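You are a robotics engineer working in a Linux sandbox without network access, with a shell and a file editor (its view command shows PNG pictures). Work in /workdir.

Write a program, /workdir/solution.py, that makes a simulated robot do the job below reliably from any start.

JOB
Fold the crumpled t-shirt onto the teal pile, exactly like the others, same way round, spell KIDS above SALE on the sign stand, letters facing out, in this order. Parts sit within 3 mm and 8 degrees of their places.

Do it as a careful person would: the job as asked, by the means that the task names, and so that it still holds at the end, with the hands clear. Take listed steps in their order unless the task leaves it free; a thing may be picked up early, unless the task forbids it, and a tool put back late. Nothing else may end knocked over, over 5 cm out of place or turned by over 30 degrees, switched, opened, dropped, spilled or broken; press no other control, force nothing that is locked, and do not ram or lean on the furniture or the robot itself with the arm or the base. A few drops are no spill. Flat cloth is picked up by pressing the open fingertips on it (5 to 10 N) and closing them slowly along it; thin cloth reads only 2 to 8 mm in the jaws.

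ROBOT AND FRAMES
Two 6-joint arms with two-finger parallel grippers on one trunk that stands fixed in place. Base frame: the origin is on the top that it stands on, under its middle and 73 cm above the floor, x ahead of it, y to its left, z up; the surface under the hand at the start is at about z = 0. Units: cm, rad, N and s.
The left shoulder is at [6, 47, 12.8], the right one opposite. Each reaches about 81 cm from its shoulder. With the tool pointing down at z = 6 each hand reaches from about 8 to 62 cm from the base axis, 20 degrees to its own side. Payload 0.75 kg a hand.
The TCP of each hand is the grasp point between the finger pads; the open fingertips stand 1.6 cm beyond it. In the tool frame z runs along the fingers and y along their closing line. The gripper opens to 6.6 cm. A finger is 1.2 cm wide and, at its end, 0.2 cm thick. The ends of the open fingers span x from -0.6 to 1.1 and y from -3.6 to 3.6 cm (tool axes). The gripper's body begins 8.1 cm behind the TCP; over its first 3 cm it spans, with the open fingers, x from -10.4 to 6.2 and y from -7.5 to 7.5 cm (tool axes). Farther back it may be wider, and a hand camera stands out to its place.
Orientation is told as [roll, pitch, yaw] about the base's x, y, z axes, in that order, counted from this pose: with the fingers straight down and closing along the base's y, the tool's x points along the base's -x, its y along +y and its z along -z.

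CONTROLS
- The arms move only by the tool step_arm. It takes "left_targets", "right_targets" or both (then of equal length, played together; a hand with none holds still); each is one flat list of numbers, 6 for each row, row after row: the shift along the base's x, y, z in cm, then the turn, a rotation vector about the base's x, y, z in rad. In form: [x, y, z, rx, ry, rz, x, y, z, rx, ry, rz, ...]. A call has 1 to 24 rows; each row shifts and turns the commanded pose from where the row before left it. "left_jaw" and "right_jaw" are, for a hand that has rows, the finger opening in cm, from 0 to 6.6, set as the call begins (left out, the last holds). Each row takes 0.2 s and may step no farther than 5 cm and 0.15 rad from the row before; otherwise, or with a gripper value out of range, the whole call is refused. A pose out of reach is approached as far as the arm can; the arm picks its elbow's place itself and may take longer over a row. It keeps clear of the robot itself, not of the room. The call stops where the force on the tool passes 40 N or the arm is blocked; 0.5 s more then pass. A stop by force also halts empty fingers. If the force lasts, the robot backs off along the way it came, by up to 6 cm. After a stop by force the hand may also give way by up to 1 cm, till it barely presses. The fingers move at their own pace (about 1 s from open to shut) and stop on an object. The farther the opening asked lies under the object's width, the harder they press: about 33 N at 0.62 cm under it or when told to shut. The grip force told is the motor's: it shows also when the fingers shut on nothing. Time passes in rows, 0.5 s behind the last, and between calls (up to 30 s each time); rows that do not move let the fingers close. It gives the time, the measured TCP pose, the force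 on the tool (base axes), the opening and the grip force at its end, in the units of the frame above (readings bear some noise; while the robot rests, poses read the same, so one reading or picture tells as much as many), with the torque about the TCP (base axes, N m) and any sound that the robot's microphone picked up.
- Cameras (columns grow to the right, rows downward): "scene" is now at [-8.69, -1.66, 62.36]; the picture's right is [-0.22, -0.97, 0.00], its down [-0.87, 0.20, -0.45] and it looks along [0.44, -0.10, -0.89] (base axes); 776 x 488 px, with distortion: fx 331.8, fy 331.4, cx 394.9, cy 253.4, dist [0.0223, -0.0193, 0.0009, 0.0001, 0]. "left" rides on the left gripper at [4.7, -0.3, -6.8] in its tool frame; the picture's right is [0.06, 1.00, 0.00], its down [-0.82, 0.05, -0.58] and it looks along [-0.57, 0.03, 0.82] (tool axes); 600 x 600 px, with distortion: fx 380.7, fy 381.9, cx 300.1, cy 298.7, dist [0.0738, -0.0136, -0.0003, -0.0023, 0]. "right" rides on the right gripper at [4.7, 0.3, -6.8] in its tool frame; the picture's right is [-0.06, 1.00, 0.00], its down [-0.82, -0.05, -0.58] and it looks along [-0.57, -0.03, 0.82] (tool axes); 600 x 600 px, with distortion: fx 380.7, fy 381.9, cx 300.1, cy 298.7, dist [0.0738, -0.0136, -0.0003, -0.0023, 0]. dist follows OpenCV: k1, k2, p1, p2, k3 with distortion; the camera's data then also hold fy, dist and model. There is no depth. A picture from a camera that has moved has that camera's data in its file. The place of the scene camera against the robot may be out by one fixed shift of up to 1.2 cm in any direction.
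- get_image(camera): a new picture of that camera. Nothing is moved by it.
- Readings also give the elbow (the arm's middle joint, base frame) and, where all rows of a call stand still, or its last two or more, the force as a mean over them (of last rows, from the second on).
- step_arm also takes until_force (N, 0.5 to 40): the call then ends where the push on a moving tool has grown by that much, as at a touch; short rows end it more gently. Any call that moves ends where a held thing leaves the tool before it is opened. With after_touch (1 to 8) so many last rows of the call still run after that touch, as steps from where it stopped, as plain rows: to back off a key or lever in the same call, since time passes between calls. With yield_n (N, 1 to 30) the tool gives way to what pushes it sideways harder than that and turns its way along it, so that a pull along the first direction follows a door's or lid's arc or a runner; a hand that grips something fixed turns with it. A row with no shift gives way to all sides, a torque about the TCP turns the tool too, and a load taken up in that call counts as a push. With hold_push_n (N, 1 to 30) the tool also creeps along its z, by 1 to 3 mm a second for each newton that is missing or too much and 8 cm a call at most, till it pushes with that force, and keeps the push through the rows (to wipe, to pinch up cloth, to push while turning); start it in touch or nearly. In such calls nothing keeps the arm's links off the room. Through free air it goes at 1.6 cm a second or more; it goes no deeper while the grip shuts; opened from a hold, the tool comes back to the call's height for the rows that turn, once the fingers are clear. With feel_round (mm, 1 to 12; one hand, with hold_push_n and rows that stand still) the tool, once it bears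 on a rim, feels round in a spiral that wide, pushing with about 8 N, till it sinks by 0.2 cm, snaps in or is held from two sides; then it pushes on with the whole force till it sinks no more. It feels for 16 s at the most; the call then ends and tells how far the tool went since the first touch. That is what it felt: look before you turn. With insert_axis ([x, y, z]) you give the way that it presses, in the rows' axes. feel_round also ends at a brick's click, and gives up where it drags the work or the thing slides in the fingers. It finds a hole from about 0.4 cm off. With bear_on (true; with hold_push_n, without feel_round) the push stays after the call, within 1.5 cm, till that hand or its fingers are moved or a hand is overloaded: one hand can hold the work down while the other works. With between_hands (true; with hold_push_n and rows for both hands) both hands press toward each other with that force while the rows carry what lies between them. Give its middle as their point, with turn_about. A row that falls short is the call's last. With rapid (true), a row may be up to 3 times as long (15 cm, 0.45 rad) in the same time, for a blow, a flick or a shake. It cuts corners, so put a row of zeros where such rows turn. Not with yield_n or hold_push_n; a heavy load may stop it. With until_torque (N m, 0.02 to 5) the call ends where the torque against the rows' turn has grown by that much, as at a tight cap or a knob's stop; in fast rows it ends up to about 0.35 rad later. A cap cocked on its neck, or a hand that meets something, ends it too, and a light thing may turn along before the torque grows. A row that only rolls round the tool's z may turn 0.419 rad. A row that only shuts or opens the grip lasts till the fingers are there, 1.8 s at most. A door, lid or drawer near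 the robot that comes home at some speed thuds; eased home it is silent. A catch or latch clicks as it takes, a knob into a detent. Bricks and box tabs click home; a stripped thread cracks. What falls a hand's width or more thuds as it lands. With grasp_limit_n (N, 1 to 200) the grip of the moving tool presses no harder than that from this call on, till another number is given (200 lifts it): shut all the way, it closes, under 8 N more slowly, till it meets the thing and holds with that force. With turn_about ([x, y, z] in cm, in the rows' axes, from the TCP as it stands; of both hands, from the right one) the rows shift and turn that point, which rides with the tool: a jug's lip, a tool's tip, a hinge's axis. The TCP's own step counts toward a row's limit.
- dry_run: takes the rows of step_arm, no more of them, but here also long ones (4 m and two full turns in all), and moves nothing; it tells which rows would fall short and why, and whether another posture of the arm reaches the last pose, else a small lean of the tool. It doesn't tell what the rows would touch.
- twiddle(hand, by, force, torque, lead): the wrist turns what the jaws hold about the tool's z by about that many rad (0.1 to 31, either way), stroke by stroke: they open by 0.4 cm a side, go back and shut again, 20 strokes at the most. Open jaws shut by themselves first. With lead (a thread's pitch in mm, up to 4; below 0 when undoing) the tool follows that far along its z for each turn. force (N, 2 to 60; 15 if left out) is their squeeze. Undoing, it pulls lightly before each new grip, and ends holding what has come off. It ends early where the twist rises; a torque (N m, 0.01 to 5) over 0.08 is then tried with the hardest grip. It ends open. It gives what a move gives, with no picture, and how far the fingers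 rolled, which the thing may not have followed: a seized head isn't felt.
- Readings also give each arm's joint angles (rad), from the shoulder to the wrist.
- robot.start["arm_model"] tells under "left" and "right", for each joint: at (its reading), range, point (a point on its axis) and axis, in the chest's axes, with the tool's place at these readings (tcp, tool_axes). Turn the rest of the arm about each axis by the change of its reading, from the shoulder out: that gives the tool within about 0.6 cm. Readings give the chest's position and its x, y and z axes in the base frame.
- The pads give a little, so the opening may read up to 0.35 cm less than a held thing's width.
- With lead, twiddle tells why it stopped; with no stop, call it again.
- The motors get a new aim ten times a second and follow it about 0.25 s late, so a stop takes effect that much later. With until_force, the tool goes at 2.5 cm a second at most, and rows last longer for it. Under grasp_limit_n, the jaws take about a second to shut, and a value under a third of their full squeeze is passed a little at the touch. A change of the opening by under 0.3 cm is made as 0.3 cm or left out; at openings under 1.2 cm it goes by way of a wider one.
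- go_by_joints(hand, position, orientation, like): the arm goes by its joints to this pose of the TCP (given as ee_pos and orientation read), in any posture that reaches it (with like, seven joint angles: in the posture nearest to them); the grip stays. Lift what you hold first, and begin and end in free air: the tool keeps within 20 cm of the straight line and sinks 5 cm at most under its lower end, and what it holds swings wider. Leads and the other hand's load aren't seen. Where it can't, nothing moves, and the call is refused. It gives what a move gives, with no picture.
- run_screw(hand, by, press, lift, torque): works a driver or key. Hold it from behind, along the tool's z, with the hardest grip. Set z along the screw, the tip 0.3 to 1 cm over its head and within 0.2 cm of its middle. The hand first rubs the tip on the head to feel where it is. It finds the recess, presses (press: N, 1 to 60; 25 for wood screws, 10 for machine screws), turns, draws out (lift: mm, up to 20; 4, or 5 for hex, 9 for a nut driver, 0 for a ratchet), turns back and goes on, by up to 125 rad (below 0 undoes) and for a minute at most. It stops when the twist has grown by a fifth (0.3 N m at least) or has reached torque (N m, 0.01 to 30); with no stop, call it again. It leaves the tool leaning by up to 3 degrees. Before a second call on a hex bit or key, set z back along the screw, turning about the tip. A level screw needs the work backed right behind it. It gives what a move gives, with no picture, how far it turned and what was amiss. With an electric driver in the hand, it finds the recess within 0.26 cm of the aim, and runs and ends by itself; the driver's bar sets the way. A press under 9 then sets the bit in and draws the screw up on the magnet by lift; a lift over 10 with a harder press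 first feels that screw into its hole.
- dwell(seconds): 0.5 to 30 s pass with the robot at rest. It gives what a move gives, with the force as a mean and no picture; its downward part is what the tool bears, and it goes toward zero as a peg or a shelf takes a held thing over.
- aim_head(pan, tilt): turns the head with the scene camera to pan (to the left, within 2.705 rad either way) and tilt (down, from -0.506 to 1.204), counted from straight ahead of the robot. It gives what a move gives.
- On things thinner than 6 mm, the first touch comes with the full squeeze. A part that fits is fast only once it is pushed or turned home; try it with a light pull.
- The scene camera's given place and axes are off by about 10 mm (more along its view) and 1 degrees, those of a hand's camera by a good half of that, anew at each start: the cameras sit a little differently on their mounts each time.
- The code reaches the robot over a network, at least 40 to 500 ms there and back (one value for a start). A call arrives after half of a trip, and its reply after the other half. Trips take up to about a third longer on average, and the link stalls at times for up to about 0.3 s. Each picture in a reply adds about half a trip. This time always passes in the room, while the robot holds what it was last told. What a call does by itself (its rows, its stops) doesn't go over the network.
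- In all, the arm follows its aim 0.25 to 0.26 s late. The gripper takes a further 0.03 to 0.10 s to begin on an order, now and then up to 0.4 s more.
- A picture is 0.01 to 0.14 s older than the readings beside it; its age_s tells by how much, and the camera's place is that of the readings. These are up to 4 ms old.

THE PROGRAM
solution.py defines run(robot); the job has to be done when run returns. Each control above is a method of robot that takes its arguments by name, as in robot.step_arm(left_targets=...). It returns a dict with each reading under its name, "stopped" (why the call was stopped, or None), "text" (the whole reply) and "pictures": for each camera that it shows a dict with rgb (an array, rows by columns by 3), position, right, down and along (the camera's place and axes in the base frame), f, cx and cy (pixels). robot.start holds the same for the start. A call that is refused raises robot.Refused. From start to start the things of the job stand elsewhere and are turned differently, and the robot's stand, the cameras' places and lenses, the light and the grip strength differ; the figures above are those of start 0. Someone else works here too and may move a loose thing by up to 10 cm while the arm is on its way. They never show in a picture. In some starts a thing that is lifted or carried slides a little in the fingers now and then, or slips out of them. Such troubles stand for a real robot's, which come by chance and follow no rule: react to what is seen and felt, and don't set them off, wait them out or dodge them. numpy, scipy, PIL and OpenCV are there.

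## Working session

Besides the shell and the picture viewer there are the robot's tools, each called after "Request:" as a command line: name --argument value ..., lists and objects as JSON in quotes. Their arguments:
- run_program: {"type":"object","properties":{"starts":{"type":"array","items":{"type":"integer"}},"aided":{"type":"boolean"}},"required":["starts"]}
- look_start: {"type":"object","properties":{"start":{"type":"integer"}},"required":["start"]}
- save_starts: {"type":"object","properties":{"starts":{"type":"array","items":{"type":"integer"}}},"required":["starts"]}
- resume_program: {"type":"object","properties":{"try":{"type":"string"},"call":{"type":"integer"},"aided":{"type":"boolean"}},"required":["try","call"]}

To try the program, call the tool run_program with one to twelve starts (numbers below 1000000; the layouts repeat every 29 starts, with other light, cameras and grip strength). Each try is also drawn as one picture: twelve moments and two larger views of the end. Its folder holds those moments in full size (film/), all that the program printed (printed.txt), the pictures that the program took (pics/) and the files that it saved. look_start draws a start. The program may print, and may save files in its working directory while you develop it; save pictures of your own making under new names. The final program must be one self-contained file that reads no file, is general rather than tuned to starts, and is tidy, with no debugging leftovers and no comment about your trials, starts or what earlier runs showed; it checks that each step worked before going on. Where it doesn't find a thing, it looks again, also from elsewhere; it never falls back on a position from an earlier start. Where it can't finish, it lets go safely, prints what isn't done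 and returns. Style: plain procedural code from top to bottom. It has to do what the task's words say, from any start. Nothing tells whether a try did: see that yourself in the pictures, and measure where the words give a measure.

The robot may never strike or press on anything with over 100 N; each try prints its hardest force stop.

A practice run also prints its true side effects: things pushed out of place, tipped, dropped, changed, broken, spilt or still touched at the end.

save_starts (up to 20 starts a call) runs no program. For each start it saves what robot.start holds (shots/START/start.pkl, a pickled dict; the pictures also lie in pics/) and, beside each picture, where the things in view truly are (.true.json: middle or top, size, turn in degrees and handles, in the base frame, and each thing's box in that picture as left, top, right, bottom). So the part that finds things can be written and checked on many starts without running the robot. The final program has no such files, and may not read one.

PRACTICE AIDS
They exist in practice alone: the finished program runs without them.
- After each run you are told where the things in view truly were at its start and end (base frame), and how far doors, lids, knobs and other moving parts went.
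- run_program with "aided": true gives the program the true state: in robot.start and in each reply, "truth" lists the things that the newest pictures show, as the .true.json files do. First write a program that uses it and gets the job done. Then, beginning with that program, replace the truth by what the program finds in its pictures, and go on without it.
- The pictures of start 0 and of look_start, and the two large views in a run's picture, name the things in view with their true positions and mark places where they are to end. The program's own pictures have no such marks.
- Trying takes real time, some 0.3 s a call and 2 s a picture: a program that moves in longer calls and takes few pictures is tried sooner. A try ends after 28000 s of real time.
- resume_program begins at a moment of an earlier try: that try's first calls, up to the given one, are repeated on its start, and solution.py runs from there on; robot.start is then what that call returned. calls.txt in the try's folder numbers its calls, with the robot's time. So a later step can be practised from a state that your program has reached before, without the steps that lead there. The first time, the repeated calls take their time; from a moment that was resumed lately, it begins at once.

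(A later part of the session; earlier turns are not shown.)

Request:
run_program --starts '[300,302,305,307,309,312,314,317,320,322,325,328]'

```text
start 300: the program ran to its end; ended at 1340 s after 916 calls; force stops 0; side effects: none; picture: runs/072_start300/film.png
truly, at the start (base frame, cm): teal t-shirt middle [30.2, 1.9, 3.0], its own corners (two of the hem, then the upper outer ends) [[31.0, -5.2, 0.2], [30.4, 0.3, 0.1], [40.4, 5.5, 0.1], [22.7, -4.1, 0.1]], the middle of its top edge [32.9, 10.6, 0.4], 20% lying open; sign stand middle [35.3, 30.7, 2.7], turned -79.0 degrees; letter block middle [39.9, -30.4, 2.0], turned -87.0 degrees; letter block middle [33.1, -35.6, 2.0], turned -87.0 degrees; letter block middle [39.9, -40.8, 2.0], turned -99.0 degrees; letter block middle [33.1, -25.2, 2.0], turned -83.0 degrees; letter block middle [25.6, -35.7, 1.5], turned 48.0 degrees; letter block middle [39.9, -35.6, 2.0], turned -83.0 degrees; letter block middle [31.5, -30.7, 2.0], turned -23.0 degrees; letter block middle [39.9, -25.2, 2.0], turned -99.0 degrees; letter tray middle [36.5, -33.0, 0.6], turned -90.0 degrees; orange shorts middle [56.7, -37.9, 3.6], its own corners (two of the hem, then the upper outer ends) [[61.5, -41.9, 0.5], [59.5, -30.9, 0.5], [61.8, -29.2, 3.0], [65.8, -42.2, 0.9]], the middle of its top edge [57.5, -29.4, 4.9], 19% lying open; sorting tub middle [56.5, -37.0, 3.0], turned -90.0 degrees
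truly, at the end (base frame, cm): teal t-shirt middle [31.0, 51.6, 5.7], its own corners (two of the hem, then the upper outer ends) [[36.7, 52.0, 5.5], [33.8, 48.0, 5.7], [32.6, 44.8, 5.9], [30.5, 54.5, 5.3]], the middle of its top edge [43.1, 51.7, 3.6], 30% lying open; sign stand middle [35.2, 30.2, 2.7], turned -75.0 degrees; letter block middle [31.3, 34.1, 2.3], turned -76.0 degrees; letter block middle [32.1, 31.1, 2.3], turned -76.0 degrees; letter block middle [32.9, 27.9, 2.3], turned -75.0 degrees; letter block middle [33.7, 24.8, 2.3], turned -75.0 degrees; letter block middle [36.7, 35.6, 6.1], turned -75.0 degrees; letter block middle [37.5, 32.4, 6.1], turned -75.0 degrees; letter block middle [38.3, 29.5, 6.1], turned -75.0 degrees; letter block middle [39.1, 26.3, 6.1], turned -75.0 degrees; folded teal t-shirt middle [31.2, 51.5, 3.1], turned -92.0 degrees; folded teal t-shirt middle [31.4, 50.5, 1.0], turned -91.0 degrees; letter tray middle [36.1, -33.1, 0.6], turned -89.0 degrees; orange shorts middle [56.7, -37.9, 3.6], its own corners (two of the hem, then the upper outer ends) [[61.5, -41.9, 0.5], [59.5, -30.9, 0.5], [61.8, -29.2, 3.0], [65.8, -42.2, 0.9]], the middle of its top edge [57.5, -29.4, 4.9], 19% lying open
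the fold is not neat
the block does not go into its pocket
Done.

start 302: the program ran to its end; ended at 1317 s after 781 calls; force stops 2, the hardest at 46 N; side effects: none; picture: runs/072_start302/film.png
truly, at the start (base frame, cm): teal t-shirt middle [30.2, 1.9, 3.0], its own corners (two of the hem, then the upper outer ends) [[31.0, -5.2, 0.2], [30.4, 0.3, 0.1], [40.4, 5.5, 0.1], [22.7, -4.1, 0.1]], the middle of its top edge [32.9, 10.6, 0.4], 20% lying open; sign stand middle [36.2, 28.7, 2.7], turned 173.0 degrees; letter block middle [39.9, -30.4, 2.0], turned -87.0 degrees; letter block middle [33.1, -35.6, 2.0], turned -87.0 degrees; letter block middle [39.9, -40.8, 2.0], turned -99.0 degrees; letter block middle [33.1, -25.2, 2.0], turned -83.0 degrees; letter block middle [26.5, -33.1, 1.5], turned -10.0 degrees; letter block middle [39.9, -35.6, 2.0], turned -83.0 degrees; letter block middle [33.1, -30.4, 2.0], turned -99.0 degrees; letter block middle [39.9, -25.2, 2.0], turned -99.0 degrees; letter tray middle [36.5, -33.0, 0.6], turned -90.0 degrees; orange shorts middle [56.7, -37.9, 3.6], its own corners (two of the hem, then the upper outer ends) [[61.5, -41.9, 0.5], [59.5, -30.9, 0.5], [61.8, -29.2, 3.0], [65.8, -42.2, 0.9]], the middle of its top edge [57.5, -29.4, 4.9], 19% lying open; sorting tub middle [56.5, -37.0, 3.0], turned -90.0 degrees
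truly, at the end (base frame, cm): teal t-shirt middle [21.8, 0.0, 1.7], its own corners (two of the hem, then the upper outer ends) [[28.3, -6.2, 3.3], [20.1, 13.1, 3.4], [24.3, 16.8, 1.1], [31.6, -16.5, 0.8]], the middle of its top edge [18.9, -3.8, 0.2], 28% lying open; sign stand middle [7.3, 25.0, 2.7], turned -83.0 degrees; letter block middle [39.9, -30.4, 2.0], turned -87.0 degrees; letter block middle [33.1, -35.6, 2.0], turned -87.0 degrees; letter block middle [39.9, -40.8, 2.0], turned -99.0 degrees; letter block middle [33.1, -25.2, 2.0], turned -83.0 degrees; letter block middle [26.5, -33.1, 1.5], turned -10.0 degrees; letter block middle [39.9, -35.6, 2.0], turned -83.0 degrees; letter block middle [33.1, -30.4, 2.0], turned -99.0 degrees; letter block middle [39.9, -25.2, 2.0], turned -99.0 degrees; folded teal t-shirt middle [31.6, 50.8, 3.1], turned -81.0 degrees; folded teal t-shirt middle [32.0, 51.0, 1.0], turned -83.0 degrees; letter tray middle [36.5, -33.0, 0.6], turned -90.0 degrees; orange shorts middle [56.7, -37.9, 3.6], its own corners (two of the hem, then the upper outer ends) [[61.5, -41.9, 0.5], [59.5, -30.9, 0.5], [61.8, -29.2, 3.0], [65.8, -42.2, 0.9]], the middle of its top edge [57.5, -29.4, 4.9], 19% lying open
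the hem does not come to lie open
the fold is not neat
the hem does not come to lie open
the hem does not come to lie open
the fold is not neat
the hem does not come to lie open
the shirt cannot be spread
Stopped: the shirt is not folded onto the pile. Not done: fold the shirt onto the pile, spell the sign, put the sign back and check it.

start 305: the program ran to its end; ended at 1009 s after 621 calls; force stops 1, the hardest at 40 N; side effects: none; picture: runs/072_start305/film.png
truly, at the start (base frame, cm): teal t-shirt middle [32.8, -4.9, 3.0], its own corners (two of the hem, then the upper outer ends) [[32.0, 2.2, 0.2], [32.6, -3.3, 0.1], [22.6, -8.5, 0.1], [40.3, 1.1, 0.1]], the middle of its top edge [30.1, -13.6, 0.4], 20% lying open; sign stand middle [34.7, 24.8, 2.7], turned -9.0 degrees; letter block middle [41.2, -34.6, 2.0], turned -32.0 degrees; letter block middle [33.1, -40.6, 2.0], turned -87.0 degrees; letter block middle [39.9, -45.8, 2.0], turned -99.0 degrees; letter block middle [33.1, -30.2, 2.0], turned -83.0 degrees; letter block middle [25.4, -36.2, 1.5], turned -174.0 degrees; letter block middle [40.7, -39.2, 2.0], turned -110.0 degrees; letter block middle [33.1, -35.4, 2.0], turned -99.0 degrees; letter block middle [39.9, -30.2, 2.0], turned -99.0 degrees; folded teal t-shirt middle [31.6, 46.6, 3.1], turned -88.0 degrees; folded teal t-shirt middle [32.1, 46.2, 1.0], turned -89.0 degrees; letter tray middle [36.5, -38.0, 0.6], turned -90.0 degrees; sorting tub middle [58.2, 32.0, 3.0], turned -96.0 degrees; orange shorts middle [56.7, -42.9, 3.6], its own corners (two of the hem, then the upper outer ends) [[61.5, -46.9, 0.5], [59.5, -35.9, 0.5], [61.8, -34.2, 3.0], [65.8, -47.2, 0.9]], the middle of its top edge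 [57.5, -34.4, 4.9], 19% lying open; sorting tub middle [56.5, -42.0, 3.0], turned -90.0 degrees
truly, at the end (base frame, cm): teal t-shirt middle [29.8, 46.0, 5.6], its own corners (two of the hem, then the upper outer ends) [[35.5, 50.0, 5.1], [35.0, 44.0, 5.3], [30.2, 40.0, 5.0], [30.4, 50.7, 5.6]], the middle of its top edge [41.5, 49.9, 4.0], 30% lying open; sign stand middle [34.6, 24.3, 2.7], turned -5.0 degrees; letter block middle [29.7, 22.0, 2.3], turned -6.0 degrees; letter block middle [32.8, 21.7, 2.3], turned -6.0 degrees; letter block middle [36.0, 21.3, 2.3], turned -5.0 degrees; letter block middle [39.2, 21.1, 2.3], turned -5.0 degrees; letter block middle [30.1, 27.5, 6.1], turned -5.0 degrees; letter block middle [33.3, 27.2, 6.1], turned -5.0 degrees; letter block middle [36.5, 27.0, 6.1], turned -6.0 degrees; letter block middle [39.7, 26.7, 6.1], turned -5.0 degrees; folded teal t-shirt middle [30.1, 46.1, 3.1], turned -88.0 degrees; folded teal t-shirt middle [30.6, 45.7, 1.0], turned -85.0 degrees; letter tray middle [36.5, -38.0, 0.6], turned -90.0 degrees; orange shorts middle [56.7, -42.9, 3.6], its own corners (two of the hem, then the upper outer ends) [[61.5, -46.9, 0.5], [59.5, -35.9, 0.5], [61.8, -34.2, 3.0], [65.8, -47.2, 0.9]], the middle of its top edge [57.5, -34.4, 4.9], 19% lying open; sorting tub middle [56.5, -42.0, 3.0], turned -90.0 degrees
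the hem does not come to lie open
Done.

start 307: the program ran to its end; ended at 723 s after 477 calls; force stops 0; side effects: none; picture: runs/072_start307/film.png
truly, at the start (base frame, cm): teal t-shirt middle [30.2, 1.9, 3.0], its own corners (two of the hem, then the upper outer ends) [[31.0, -5.2, 0.2], [30.4, 0.3, 0.1], [40.4, 5.5, 0.1], [22.7, -4.1, 0.1]], the middle of its top edge [32.9, 10.6, 0.4], 20% lying open; sign stand middle [37.5, 31.5, 2.7], turned -90.0 degrees; letter block middle [39.9, -30.4, 2.0], turned -87.0 degrees; letter block middle [35.7, -34.1, 2.0], turned 2.0 degrees; letter block middle [39.9, -40.8, 2.0], turned -99.0 degrees; letter block middle [33.1, -25.2, 2.0], turned -83.0 degrees; letter block middle [33.1, -40.8, 2.0], turned -83.0 degrees; letter block middle [39.9, -35.6, 2.0], turned -83.0 degrees; letter block middle [33.1, -30.4, 2.0], turned -99.0 degrees; letter block middle [39.9, -25.2, 2.0], turned -99.0 degrees; letter tray middle [36.5, -33.0, 0.6], turned -90.0 degrees; orange shorts middle [56.7, -37.9, 3.6], its own corners (two of the hem, then the upper outer ends) [[61.5, -41.9, 0.5], [59.5, -30.9, 0.5], [61.8, -29.2, 3.0], [65.8, -42.2, 0.9]], the middle of its top edge [57.5, -29.4, 4.9], 19% lying open; sorting tub middle [56.5, -37.0, 3.0], turned -90.0 degrees
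truly, at the end (base frame, cm): teal t-shirt middle [32.0, 51.3, 5.8], its own corners (two of the hem, then the upper outer ends) [[38.7, 53.4, 5.2], [37.9, 49.3, 5.3], [31.1, 44.1, 6.1], [30.8, 55.4, 5.2]], the middle of its top edge [43.7, 48.8, 3.4], 27% lying open; sign stand middle [26.2, -3.1, 2.7], turned -92.0 degrees; letter block middle [23.6, 1.7, 2.3], turned -92.0 degrees; letter block middle [35.7, -34.1, 2.0], turned 2.0 degrees; letter block middle [39.9, -40.8, 2.0], turned -99.0 degrees; letter block middle [33.1, -25.2, 2.0], turned -83.0 degrees; letter block middle [29.2, 1.5, 6.1], turned -92.0 degrees; letter block middle [29.1, -1.7, 6.1], turned -92.0 degrees; letter block middle [29.0, -4.8, 6.1], turned -92.0 degrees; letter block middle [28.9, -8.1, 6.1], turned -92.0 degrees; folded teal t-shirt middle [32.1, 51.3, 3.1], turned -95.0 degrees; folded teal t-shirt middle [32.4, 50.5, 1.0], turned -92.0 degrees; letter tray middle [36.5, -33.0, 0.6], turned -90.0 degrees; orange shorts middle [56.7, -37.9, 3.6], its own corners (two of the hem, then the upper outer ends) [[61.5, -41.9, 0.5], [59.5, -30.9, 0.5], [61.8, -29.2, 3.0], [65.8, -42.2, 0.9]], the middle of its top edge [57.5, -29.4, 4.9], 19% lying open
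the block is not where it was
the block is not where it was
the block is not where it was
the block is not where it was
the block is not where it was
Stopped: the letter A is not set. Not done: spell the sign, put the sign back and check it.

start 309: the program ran to its end; ended at 1423 s after 853 calls; force stops 0; side effects: none; picture: runs/072_start309/film.png
truly, at the start (base frame, cm): teal t-shirt middle [30.2, 1.9, 3.0], its own corners (two of the hem, then the upper outer ends) [[31.0, -5.2, 0.2], [30.4, 0.3, 0.1], [40.4, 5.5, 0.1], [22.7, -4.1, 0.1]], the middle of its top edge [32.9, 10.6, 0.4], 20% lying open; sign stand middle [36.5, 28.6, 2.7], turned 110.0 degrees; letter block middle [39.0, -32.1, 2.0], turned -91.0 degrees; letter block middle [31.8, -36.8, 2.0], turned -91.0 degrees; letter block middle [38.2, -42.5, 2.0], turned -103.0 degrees; letter block middle [32.6, -26.4, 2.0], turned -87.0 degrees; letter block middle [24.8, -36.0, 1.5], turned -82.0 degrees; letter block middle [38.6, -37.3, 2.0], turned -87.0 degrees; letter block middle [35.0, -31.4, 2.0], turned 39.0 degrees; letter block middle [39.4, -26.9, 2.0], turned -103.0 degrees; letter tray middle [35.4, -34.4, 0.6], turned -94.0 degrees; orange shorts middle [56.7, -37.9, 3.6], its own corners (two of the hem, then the upper outer ends) [[61.5, -41.9, 0.5], [59.5, -30.9, 0.5], [61.8, -29.2, 3.0], [65.8, -42.2, 0.9]], the middle of its top edge [57.5, -29.4, 4.9], 19% lying open; sorting tub middle [56.5, -37.0, 3.0], turned -90.0 degrees
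truly, at the end (base frame, cm): teal t-shirt middle [32.7, 51.3, 5.6], its own corners (two of the hem, then the upper outer ends) [[37.7, 50.4, 5.0], [37.0, 45.5, 5.2], [35.6, 46.0, 5.4], [32.3, 54.4, 5.3]], the middle of its top edge [44.7, 50.3, 3.1], 29% lying open; sign stand middle [28.3, -3.8, 2.7], turned 107.0 degrees; letter block middle [24.3, 0.0, 6.1], turned 107.0 degrees; letter block middle [31.4, -4.5, 2.3], turned 106.0 degrees; letter block middle [30.6, -1.5, 2.3], turned 106.0 degrees; letter block middle [29.6, 1.6, 2.3], turned 106.0 degrees; letter block middle [27.1, -9.1, 6.1], turned 107.0 degrees; letter block middle [26.1, -6.0, 6.1], turned 106.0 degrees; letter block middle [25.2, -3.0, 6.1], turned 107.0 degrees; letter block middle [32.3, -7.5, 2.3], turned 107.0 degrees; letter tray middle [35.4, -34.4, 0.6], turned -94.0 degrees; folded teal t-shirt middle [32.7, 51.2, 3.1], turned -97.0 degrees; folded teal t-shirt middle [33.2, 50.2, 1.0], turned -97.0 degrees; sorting tub middle [57.0, 45.1, 3.0], turned -89.0 degrees; orange shorts middle [56.7, -37.9, 3.6], its own corners (two of the hem, then the upper outer ends) [[61.5, -41.9, 0.5], [59.5, -30.9, 0.5], [61.8, -29.2, 3.0], [65.8, -42.2, 0.9]], the middle of its top edge [57.5, -29.4, 4.9], 19% lying open
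the hem does not come to lie open
the stand is not in the grip
the stand is not in the grip
the stand is not in the grip
the stand is not in the grip
Stopped: the stand cannot be moved. Not done: put the sign back and check it.

start 312: the program ran to its end; ended at 1010 s after 618 calls; force stops 1, the hardest at 40 N; side effects: none; picture: runs/072_start312/film.png
truly, at the start (base frame, cm): teal t-shirt middle [30.2, 1.9, 3.0], its own corners (two of the hem, then the upper outer ends) [[31.0, -5.2, 0.2], [30.4, 0.3, 0.1], [40.4, 5.5, 0.1], [22.7, -4.1, 0.1]], the middle of its top edge [32.9, 10.6, 0.4], 20% lying open; sign stand middle [34.1, 31.1, 2.7], turned -95.0 degrees; letter block middle [39.9, -30.7, 2.0], turned -89.0 degrees; letter block middle [32.9, -35.7, 2.0], turned -89.0 degrees; letter block middle [39.5, -41.1, 2.0], turned -101.0 degrees; letter block middle [33.3, -25.3, 2.0], turned -85.0 degrees; letter block middle [26.1, -33.6, 1.5], turned 100.0 degrees; letter block middle [39.7, -35.9, 2.0], turned -85.0 degrees; letter block middle [33.1, -30.5, 2.0], turned -101.0 degrees; letter block middle [40.1, -25.6, 2.0], turned -101.0 degrees; letter tray middle [36.4, -33.2, 0.6], turned -92.0 degrees; orange shorts middle [56.7, -37.9, 3.6], its own corners (two of the hem, then the upper outer ends) [[61.5, -41.9, 0.5], [59.5, -30.9, 0.5], [61.8, -29.2, 3.0], [65.8, -42.2, 0.9]], the middle of its top edge [57.5, -29.4, 4.9], 19% lying open; sorting tub middle [56.5, -37.0, 3.0], turned -90.0 degrees
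truly, at the end (base frame, cm): teal t-shirt middle [32.1, 50.1, 5.6], its own corners (two of the hem, then the upper outer ends) [[39.4, 52.3, 5.8], [36.8, 50.3, 5.3], [34.9, 48.8, 5.5], [30.5, 51.3, 4.7]], the middle of its top edge [44.3, 50.5, 4.0], 29% lying open; sign stand middle [33.6, 31.0, 2.7], turned -96.0 degrees; letter block middle [35.8, 26.0, 6.1], turned -96.0 degrees; letter block middle [30.9, 32.8, 2.3], turned -96.0 degrees; letter block middle [30.6, 29.7, 2.3], turned -96.0 degrees; letter block middle [30.3, 26.5, 2.3], turned -96.0 degrees; letter block middle [36.8, 35.4, 6.1], turned -95.0 degrees; letter block middle [36.5, 32.2, 6.1], turned -96.0 degrees; letter block middle [36.1, 29.1, 6.1], turned -96.0 degrees; letter block middle [31.3, 36.0, 2.3], turned -96.0 degrees; folded teal t-shirt middle [32.6, 50.2, 3.1], turned -93.0 degrees; folded teal t-shirt middle [33.0, 49.3, 1.0], turned -92.0 degrees; letter tray middle [36.4, -33.2, 0.6], turned -92.0 degrees; orange shorts middle [56.7, -37.9, 3.6], its own corners (two of the hem, then the upper outer ends) [[61.5, -41.9, 0.5], [59.5, -30.9, 0.5], [61.8, -29.2, 3.0], [65.8, -42.2, 0.9]], the middle of its top edge [57.5, -29.4, 4.9], 19% lying open; sorting tub middle [56.5, -37.0, 3.0], turned -90.0 degrees
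the hem does not come to lie open
the block is not where it was
Done.

start 314: the program ran to its end; ended at 828 s after 495 calls; force stops 0; side effects: none; picture: runs/072_start314/film.png
truly, at the start (base frame, cm): teal t-shirt middle [32.8, -9.9, 3.0], its own corners (two of the hem, then the upper outer ends) [[32.0, -2.8, 0.2], [32.6, -8.3, 0.1], [22.6, -13.5, 0.1], [40.3, -3.9, 0.1]], the middle of its top edge [30.1, -18.6, 0.4], 20% lying open; sign stand middle [35.5, 20.9, 2.7], turned -5.0 degrees; letter block middle [39.1, -38.9, 2.0], turned -85.0 degrees; letter block middle [32.4, -44.3, 2.0], turned -85.0 degrees; letter block middle [39.4, -49.3, 2.0], turned -97.0 degrees; letter block middle [32.1, -33.9, 2.0], turned -81.0 degrees; letter block middle [32.6, -49.5, 2.0], turned -81.0 degrees; letter block middle [39.2, -44.1, 2.0], turned -81.0 degrees; letter block middle [34.4, -38.5, 2.0], turned 129.0 degrees; letter block middle [38.9, -33.7, 2.0], turned -97.0 degrees; folded teal t-shirt middle [32.5, 41.0, 3.1], turned -82.0 degrees; folded teal t-shirt middle [33.0, 41.1, 1.0], turned -84.0 degrees; sorting tub middle [62.4, 32.4, 3.0], turned -92.0 degrees; letter tray middle [35.7, -41.6, 0.6], turned -88.0 degrees; orange shorts middle [56.7, -47.9, 3.6], its own corners (two of the hem, then the upper outer ends) [[61.5, -51.9, 0.5], [59.5, -40.9, 0.5], [61.8, -39.2, 3.0], [65.8, -52.2, 0.9]], the middle of its top edge [57.5, -39.4, 4.9], 19% lying open
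truly, at the end (base frame, cm): teal t-shirt middle [29.8, 40.5, 5.7], its own corners (two of the hem, then the upper outer ends) [[35.6, 44.8, 5.2], [36.3, 39.1, 5.7], [35.6, 36.7, 5.1], [25.4, 44.7, 5.6]], the middle of its top edge [41.2, 44.1, 4.1], 29% lying open; sign stand middle [35.4, 20.3, 2.7], turned 2.0 degrees; letter block middle [30.7, 17.5, 2.3], turned 2.0 degrees; letter block middle [34.0, 17.5, 2.3], turned 1.0 degrees; letter block middle [37.1, 17.5, 2.3], turned 1.0 degrees; letter block middle [40.3, 17.7, 2.3], turned 1.0 degrees; letter block middle [30.6, 22.9, 6.1], turned 2.0 degrees; letter block middle [33.8, 23.1, 6.1], turned 2.0 degrees; letter block middle [37.0, 23.1, 6.1], turned 1.0 degrees; letter block middle [40.2, 23.3, 6.1], turned 1.0 degrees; folded teal t-shirt middle [30.7, 39.3, 3.1], turned -75.0 degrees; folded teal t-shirt middle [31.1, 39.1, 1.0], turned -73.0 degrees; letter tray middle [35.7, -41.6, 0.6], turned -88.0 degrees; orange shorts middle [56.7, -47.9, 3.6], its own corners (two of the hem, then the upper outer ends) [[61.5, -51.9, 0.5], [59.5, -40.9, 0.5], [61.8, -39.2, 3.0], [65.8, -52.2, 0.9]], the middle of its top edge [57.5, -39.4, 4.9], 19% lying open; sorting tub middle [56.5, -47.0, 3.0], turned -90.0 degrees
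the stand is not where it was
Done.

start 317: the program ran to its end; ended at 601 s after 448 calls; force stops 0; side effects: none; picture: runs/072_start317/film.png
truly, at the start (base frame, cm): teal t-shirt middle [30.2, 1.9, 3.0], its own corners (two of the hem, then the upper outer ends) [[31.0, -5.2, 0.2], [30.4, 0.3, 0.1], [40.4, 5.5, 0.1], [22.7, -4.1, 0.1]], the middle of its top edge [32.9, 10.6, 0.4], 20% lying open; sign stand middle [35.5, 27.9, 2.7], turned 146.0 degrees; letter block middle [39.4, -29.9, 2.0], turned -85.0 degrees; letter block middle [32.8, -35.3, 2.0], turned -85.0 degrees; letter block middle [39.7, -40.3, 2.0], turned -97.0 degrees; letter block middle [32.5, -24.9, 2.0], turned -81.0 degrees; letter block middle [32.9, -40.5, 2.0], turned -81.0 degrees; letter block middle [39.6, -35.1, 2.0], turned -81.0 degrees; letter block middle [32.6, -30.1, 2.0], turned -97.0 degrees; letter block middle [39.3, -24.7, 2.0], turned -97.0 degrees; letter tray middle [36.1, -32.6, 0.6], turned -88.0 degrees; orange shorts middle [56.7, -37.9, 3.6], its own corners (two of the hem, then the upper outer ends) [[61.5, -41.9, 0.5], [59.5, -30.9, 0.5], [61.8, -29.2, 3.0], [65.8, -42.2, 0.9]], the middle of its top edge [57.5, -29.4, 4.9], 19% lying open; sorting tub middle [56.5, -37.0, 3.0], turned -90.0 degrees
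truly, at the end (base frame, cm): teal t-shirt middle [30.7, 51.5, 5.6], its own corners (two of the hem, then the upper outer ends) [[35.7, 51.0, 5.0], [36.2, 44.3, 5.2], [29.5, 43.1, 5.8], [30.8, 54.1, 5.1]], the middle of its top edge [42.7, 50.7, 4.1], 30% lying open; sign stand middle [36.2, 27.9, 2.7], turned 141.0 degrees; letter block middle [41.6, 27.1, 2.3], turned 142.0 degrees; letter block middle [39.1, 29.1, 2.3], turned 141.0 degrees; letter block middle [36.8, 31.1, 2.3], turned 141.0 degrees; letter block middle [34.2, 33.2, 2.3], turned 141.0 degrees; letter block middle [38.1, 22.6, 6.1], turned 141.0 degrees; letter block middle [35.7, 24.7, 6.1], turned 142.0 degrees; letter block middle [33.1, 26.7, 6.1], turned 141.0 degrees; letter block middle [30.6, 28.8, 6.1], turned 141.0 degrees; folded teal t-shirt middle [31.3, 51.5, 3.1], turned -97.0 degrees; folded teal t-shirt middle [31.5, 50.3, 1.0], turned -95.0 degrees; letter tray middle [36.1, -32.6, 0.6], turned -88.0 degrees; orange shorts middle [56.7, -37.9, 3.6], its own corners (two of the hem, then the upper outer ends) [[61.5, -41.9, 0.5], [59.5, -30.9, 0.5], [61.8, -29.2, 3.0], [65.8, -42.2, 0.9]], the middle of its top edge [57.5, -29.4, 4.9], 19% lying open
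Done.

start 320: the program ran to its end; ended at 743 s after 554 calls; force stops 0; side effects: none; picture: runs/072_start320/film.png
truly, at the start (base frame, cm): teal t-shirt middle [30.2, -3.1, 3.0], its own corners (two of the hem, then the upper outer ends) [[31.0, -10.2, 0.2], [30.4, -4.7, 0.1], [40.4, 0.5, 0.1], [22.7, -9.1, 0.1]], the middle of its top edge [32.9, 5.6, 0.4], 20% lying open; sign stand middle [37.5, 26.5, 2.7], turned -90.0 degrees; letter block middle [37.1, -35.7, 2.0], turned -10.0 degrees; letter block middle [33.1, -40.6, 2.0], turned -87.0 degrees; letter block middle [39.9, -45.8, 2.0], turned -99.0 degrees; letter block middle [33.1, -30.2, 2.0], turned -83.0 degrees; letter block middle [25.1, -45.0, 1.5], turned -104.0 degrees; letter block middle [41.1, -34.5, 2.0], turned 168.0 degrees; letter block middle [33.1, -35.4, 2.0], turned -99.0 degrees; letter block middle [39.9, -30.2, 2.0], turned -99.0 degrees; letter tray middle [36.5, -38.0, 0.6], turned -90.0 degrees; orange shorts middle [56.7, -42.9, 3.6], its own corners (two of the hem, then the upper outer ends) [[61.5, -46.9, 0.5], [59.5, -35.9, 0.5], [61.8, -34.2, 3.0], [65.8, -47.2, 0.9]], the middle of its top edge [57.5, -34.4, 4.9], 19% lying open; sorting tub middle [56.5, -42.0, 3.0], turned -90.0 degrees
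truly, at the end (base frame, cm): teal t-shirt middle [30.6, 46.6, 5.5], its own corners (two of the hem, then the upper outer ends) [[35.7, 50.3, 5.2], [34.5, 44.9, 5.1], [33.7, 35.8, 2.7], [29.6, 50.8, 5.6]], the middle of its top edge [42.9, 50.1, 3.8], 31% lying open; sign stand middle [38.0, 26.1, 2.7], turned -90.0 degrees; letter block middle [40.9, 21.4, 6.1], turned -90.0 degrees; letter block middle [35.2, 27.8, 2.3], turned -89.0 degrees; letter block middle [35.3, 24.4, 2.3], turned -90.0 degrees; letter block middle [35.3, 21.4, 2.3], turned -90.0 degrees; letter block middle [40.7, 30.9, 6.1], turned -89.0 degrees; letter block middle [40.8, 27.8, 6.1], turned -90.0 degrees; letter block middle [40.8, 24.6, 6.1], turned -89.0 degrees; letter block middle [35.2, 30.9, 2.3], turned -90.0 degrees; folded teal t-shirt middle [31.3, 45.8, 3.1], turned -88.0 degrees; folded teal t-shirt middle [31.8, 45.0, 1.0], turned -88.0 degrees; letter tray middle [36.5, -38.0, 0.6], turned -90.0 degrees; orange shorts middle [56.7, -42.9, 3.6], its own corners (two of the hem, then the upper outer ends) [[61.5, -46.9, 0.5], [59.5, -35.9, 0.5], [61.8, -34.2, 3.0], [65.8, -47.2, 0.9]], the middle of its top edge [57.5, -34.4, 4.9], 19% lying open; sorting tub middle [56.5, -42.0, 3.0], turned -90.0 degrees
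the cloth cannot be picked up
the block is not where it was
the block is not where it was
Done.

start 322: the program ran to its end; ended at 159 s after 123 calls; force stops 0; side effects: none; picture: runs/072_start322/film.png
truly, at the start (base frame, cm): teal t-shirt middle [32.8, -4.9, 3.0], its own corners (two of the hem, then the upper outer ends) [[32.0, 2.2, 0.2], [32.6, -3.3, 0.1], [22.6, -8.5, 0.1], [40.3, 1.1, 0.1]], the middle of its top edge [30.1, -13.6, 0.4], 20% lying open; sign stand middle [36.2, 25.8, 2.7], turned -87.0 degrees; letter block middle [39.9, -35.4, 2.0], turned -87.0 degrees; letter block middle [33.1, -40.6, 2.0], turned -87.0 degrees; letter block middle [39.9, -45.8, 2.0], turned -99.0 degrees; letter block middle [33.1, -30.2, 2.0], turned -83.0 degrees; letter block middle [27.8, -43.1, 1.5], turned -61.0 degrees; letter block middle [39.9, -40.6, 2.0], turned -83.0 degrees; letter block middle [33.1, -35.4, 2.0], turned -99.0 degrees; letter block middle [39.9, -30.2, 2.0], turned -99.0 degrees; letter tray middle [36.5, -38.0, 0.6], turned -90.0 degrees; orange shorts middle [56.7, -42.9, 3.6], its own corners (two of the hem, then the upper outer ends) [[61.5, -46.9, 0.5], [59.5, -35.9, 0.5], [61.8, -34.2, 3.0], [65.8, -47.2, 0.9]], the middle of its top edge [57.5, -34.4, 4.9], 19% lying open; sorting tub middle [56.5, -42.0, 3.0], turned -90.0 degrees
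truly, at the end (base frame, cm): teal t-shirt middle [32.8, -4.9, 3.0], its own corners (two of the hem, then the upper outer ends) [[32.0, 2.2, 0.2], [32.6, -3.3, 0.1], [22.6, -8.5, 0.1], [40.3, 1.1, 0.1]], the middle of its top edge [30.1, -13.6, 0.4], 20% lying open; sign stand middle [10.7, 28.4, 2.7], turned -90.0 degrees; letter block middle [39.9, -35.4, 2.0], turned -87.0 degrees; letter block middle [33.1, -40.6, 2.0], turned -87.0 degrees; letter block middle [39.9, -45.8, 2.0], turned -99.0 degrees; letter block middle [33.1, -30.2, 2.0], turned -83.0 degrees; letter block middle [27.8, -43.1, 1.5], turned -61.0 degrees; letter block middle [39.9, -40.6, 2.0], turned -83.0 degrees; letter block middle [33.1, -35.4, 2.0], turned -99.0 degrees; letter block middle [39.9, -30.2, 2.0], turned -99.0 degrees; folded teal t-shirt middle [31.9, 46.6, 3.1], turned -88.0 degrees; folded teal t-shirt middle [32.3, 46.3, 1.0], turned -89.0 degrees; letter tray middle [36.5, -38.0, 0.6], turned -90.0 degrees; orange shorts middle [56.7, -42.9, 3.6], its own corners (two of the hem, then the upper outer ends) [[61.5, -46.9, 0.5], [59.5, -35.9, 0.5], [61.8, -34.2, 3.0], [65.8, -47.2, 0.9]], the middle of its top edge [57.5, -34.4, 4.9], 19% lying open; sorting tub middle [56.5, 42.0, 3.0], turned -90.0 degrees; sorting tub middle [56.5, -42.0, 3.0], turned -90.0 degrees
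Stopped: the stand cannot be moved. Not done: fold the shirt onto the pile, spell the sign, put the sign back and check it.

start 325: the program ran to its end; ended at 1010 s after 677 calls; force stops 0; side effects: none; picture: runs/072_start325/film.png
truly, at the start (base frame, cm): teal t-shirt middle [32.8, -9.9, 3.0], its own corners (two of the hem, then the upper outer ends) [[32.0, -2.8, 0.2], [32.6, -8.3, 0.1], [22.6, -13.5, 0.1], [40.3, -3.9, 0.1]], the middle of its top edge [30.1, -18.6, 0.4], 20% lying open; sign stand middle [33.5, 22.6, 2.7], turned -178.0 degrees; letter block middle [39.9, -40.4, 2.0], turned -87.0 degrees; letter block middle [33.1, -45.6, 2.0], turned -87.0 degrees; letter block middle [39.9, -50.8, 2.0], turned -99.0 degrees; letter block middle [33.1, -35.2, 2.0], turned -83.0 degrees; letter block middle [25.1, -48.3, 1.5], turned 51.0 degrees; letter block middle [39.9, -45.6, 2.0], turned -83.0 degrees; letter block middle [33.1, -40.4, 2.0], turned -99.0 degrees; letter block middle [39.9, -35.2, 2.0], turned -99.0 degrees; folded teal t-shirt middle [31.7, 41.2, 3.1], turned -85.0 degrees; letter tray middle [36.5, -43.0, 0.6], turned -90.0 degrees; folded teal t-shirt middle [32.1, 41.0, 1.0], turned -87.0 degrees; orange shorts middle [56.7, -47.9, 3.6], its own corners (two of the hem, then the upper outer ends) [[61.5, -51.9, 0.5], [59.5, -40.9, 0.5], [61.8, -39.2, 3.0], [65.8, -52.2, 0.9]], the middle of its top edge [57.5, -39.4, 4.9], 19% lying open; sorting tub middle [56.5, -47.0, 3.0], turned -90.0 degrees; sorting tub middle [61.2, 32.3, 3.0], turned -95.0 degrees
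truly, at the end (base frame, cm): teal t-shirt middle [28.1, 40.1, 5.6], its own corners (two of the hem, then the upper outer ends) [[32.6, 42.5, 5.2], [33.5, 38.1, 5.6], [30.5, 30.0, 4.7], [30.3, 44.4, 6.2]], the middle of its top edge [40.1, 42.7, 4.3], 29% lying open; sign stand middle [34.1, 22.2, 2.7], turned -176.0 degrees; letter block middle [29.5, 19.1, 6.1], turned -176.0 degrees; letter block middle [35.5, 25.1, 2.3], turned -176.0 degrees; letter block middle [32.2, 24.9, 2.3], turned -177.0 degrees; letter block middle [29.0, 24.6, 2.3], turned -176.0 degrees; letter block middle [39.0, 19.8, 6.1], turned -176.0 degrees; letter block middle [35.8, 19.6, 6.1], turned -176.0 degrees; letter block middle [32.7, 19.3, 6.1], turned -176.0 degrees; letter block middle [38.7, 25.2, 2.3], turned -176.0 degrees; folded teal t-shirt middle [29.0, 40.1, 3.1], turned -82.0 degrees; folded teal t-shirt middle [29.8, 40.3, 1.0], turned -83.0 degrees; letter tray middle [36.5, -43.0, 0.6], turned -90.0 degrees; orange shorts middle [56.7, -47.9, 3.6], its own corners (two of the hem, then the upper outer ends) [[61.5, -51.9, 0.5], [59.5, -40.9, 0.5], [61.8, -39.2, 3.0], [65.8, -52.2, 0.9]], the middle of its top edge [57.5, -39.4, 4.9], 19% lying open; sorting tub middle [56.5, -47.0, 3.0], turned -90.0 degrees
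the hem does not come to lie open
the block is not where it was
Done.

start 328: the program ran to its end; ended at 915 s after 693 calls; force stops 1, the hardest at 46 N; side effects: none; picture: runs/072_start328/film.png
truly, at the start (base frame, cm): teal t-shirt middle [30.2, -3.1, 3.0], its own corners (two of the hem, then the upper outer ends) [[31.0, -10.2, 0.2], [30.4, -4.7, 0.1], [40.4, 0.5, 0.1], [22.7, -9.1, 0.1]], the middle of its top edge [32.9, 5.6, 0.4], 20% lying open; sign stand middle [32.6, 25.3, 2.7], turned -70.0 degrees; letter block middle [39.9, -35.4, 2.0], turned -87.0 degrees; letter block middle [33.1, -40.6, 2.0], turned -87.0 degrees; letter block middle [39.9, -45.8, 2.0], turned -99.0 degrees; letter block middle [33.1, -30.2, 2.0], turned -83.0 degrees; letter block middle [25.6, -36.3, 1.5], turned 43.0 degrees; letter block middle [39.9, -40.6, 2.0], turned -83.0 degrees; letter block middle [33.1, -35.4, 2.0], turned -99.0 degrees; letter block middle [39.9, -30.2, 2.0], turned -99.0 degrees; folded teal t-shirt middle [32.3, 46.3, 3.1], turned -89.0 degrees; folded teal t-shirt middle [32.5, 45.9, 1.0], turned -90.0 degrees; letter tray middle [36.5, -38.0, 0.6], turned -90.0 degrees; sorting tub middle [58.8, 40.8, 3.0], turned -84.0 degrees; orange shorts middle [56.7, -42.9, 3.6], its own corners (two of the hem, then the upper outer ends) [[61.5, -46.9, 0.5], [59.5, -35.9, 0.5], [61.8, -34.2, 3.0], [65.8, -47.2, 0.9]], the middle of its top edge [57.5, -34.4, 4.9], 19% lying open; sorting tub middle [56.5, -42.0, 3.0], turned -90.0 degrees
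truly, at the end (base frame, cm): teal t-shirt middle [30.3, 46.5, 5.6], its own corners (two of the hem, then the upper outer ends) [[36.0, 49.1, 5.6], [34.7, 45.1, 5.0], [29.9, 36.2, 4.5], [28.4, 54.0, 6.4]], the middle of its top edge [42.8, 47.4, 4.2], 30% lying open; sign stand middle [26.3, -3.4, 2.7], turned -91.0 degrees; letter block middle [28.9, -8.3, 6.1], turned -91.0 degrees; letter block middle [23.5, -1.7, 2.3], turned -91.0 degrees; letter block middle [40.4, -46.3, 1.6], turned -92.0 degrees; letter block middle [32.8, -30.1, 2.0], turned -84.0 degrees; letter block middle [29.1, 1.3, 6.1], turned -91.0 degrees; letter block middle [29.1, -1.8, 6.1], turned -92.0 degrees; letter block middle [29.0, -5.1, 6.1], turned -91.0 degrees; letter block middle [23.5, 1.4, 2.3], turned -91.0 degrees; folded teal t-shirt middle [31.2, 45.9, 3.1], turned -91.0 degrees; folded teal t-shirt middle [31.8, 45.5, 1.0], turned -92.0 degrees; letter tray middle [36.0, -37.9, 0.6], turned -91.0 degrees; orange shorts middle [56.7, -42.9, 3.6], its own corners (two of the hem, then the upper outer ends) [[61.5, -46.9, 0.5], [59.5, -35.9, 0.5], [61.8, -34.2, 3.0], [65.8, -47.2, 0.9]], the middle of its top edge [57.5, -34.4, 4.9], 19% lying open; sorting tub middle [56.5, -42.0, 3.0], turned -90.0 degrees
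the block is not where it was
the block is not where it was
the block is not where it was
the block is not where it was
the block is not where it was
the block is not where it was
the block is not where it was
the block is not where it was
Stopped: the letter L is not set. Not done: spell the sign, put the sign back and check it.
```

```bash
cd /workdir/runs; for d in 072_start*; do echo "== $d $(tail -1 $d/calls.txt | cut -c1-20)"; cat $d/printed.txt | cut -c1-140 | uniq -c; done
```

```text
== 072_start300 916 1339.6 s step_ar
      1 the fold is not neat
      1 the block does not go into its pocket
      1 Done.
== 072_start302 781 1316.4 s step_ar
      1 the hem does not come to lie open
      1 the fold is not neat
      2 the hem does not come to lie open
      1 the fold is not neat
      1 the hem does not come to lie open
      1 the shirt cannot be spread
      1 Stopped: the shirt is not folded onto the pile. Not done: fold the shirt onto the pile, spell the sign, put the sign back and check it.
== 072_start305 621 1008.8 s step_ar
      1 the hem does not come to lie open
      1 Done.
== 072_start307 477 723.3 s step_arm
      5 the block is not where it was
      1 Stopped: the letter A is not set. Not done: spell the sign, put the sign back and check it.
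== 072_start309 853 1422.3 s step_ar
      1 the hem does not come to lie open
      4 the stand is not in the grip
      1 Stopped: the stand cannot be moved. Not done: put the sign back and check it.
== 072_start312 618 1009.9 s step_ar
      1 the hem does not come to lie open
      1 the block is not where it was
      1 Done.
== 072_start314 495 828.0 s step_arm
      1 the stand is not where it was
      1 Done.
== 072_start317 448 600.9 s step_arm
      1 Done.
== 072_start320 554 742.5 s step_arm
      1 the cloth cannot be picked up
      2 the block is not where it was
      1 Done.
== 072_start322 123 158.8 s step_arm
      1 Stopped: the stand cannot be moved. Not done: fold the shirt onto the pile, spell the sign, put the sign back and check it.
== 072_start325 677 1009.9 s step_ar
      1 the hem does not come to lie open
      1 the block is not where it was
      1 Done.
== 072_start328 693 915.2 s step_arm
      8 the block is not where it was
      1 Stopped: the letter L is not set. Not done: spell the sign, put the sign back and check it.
```

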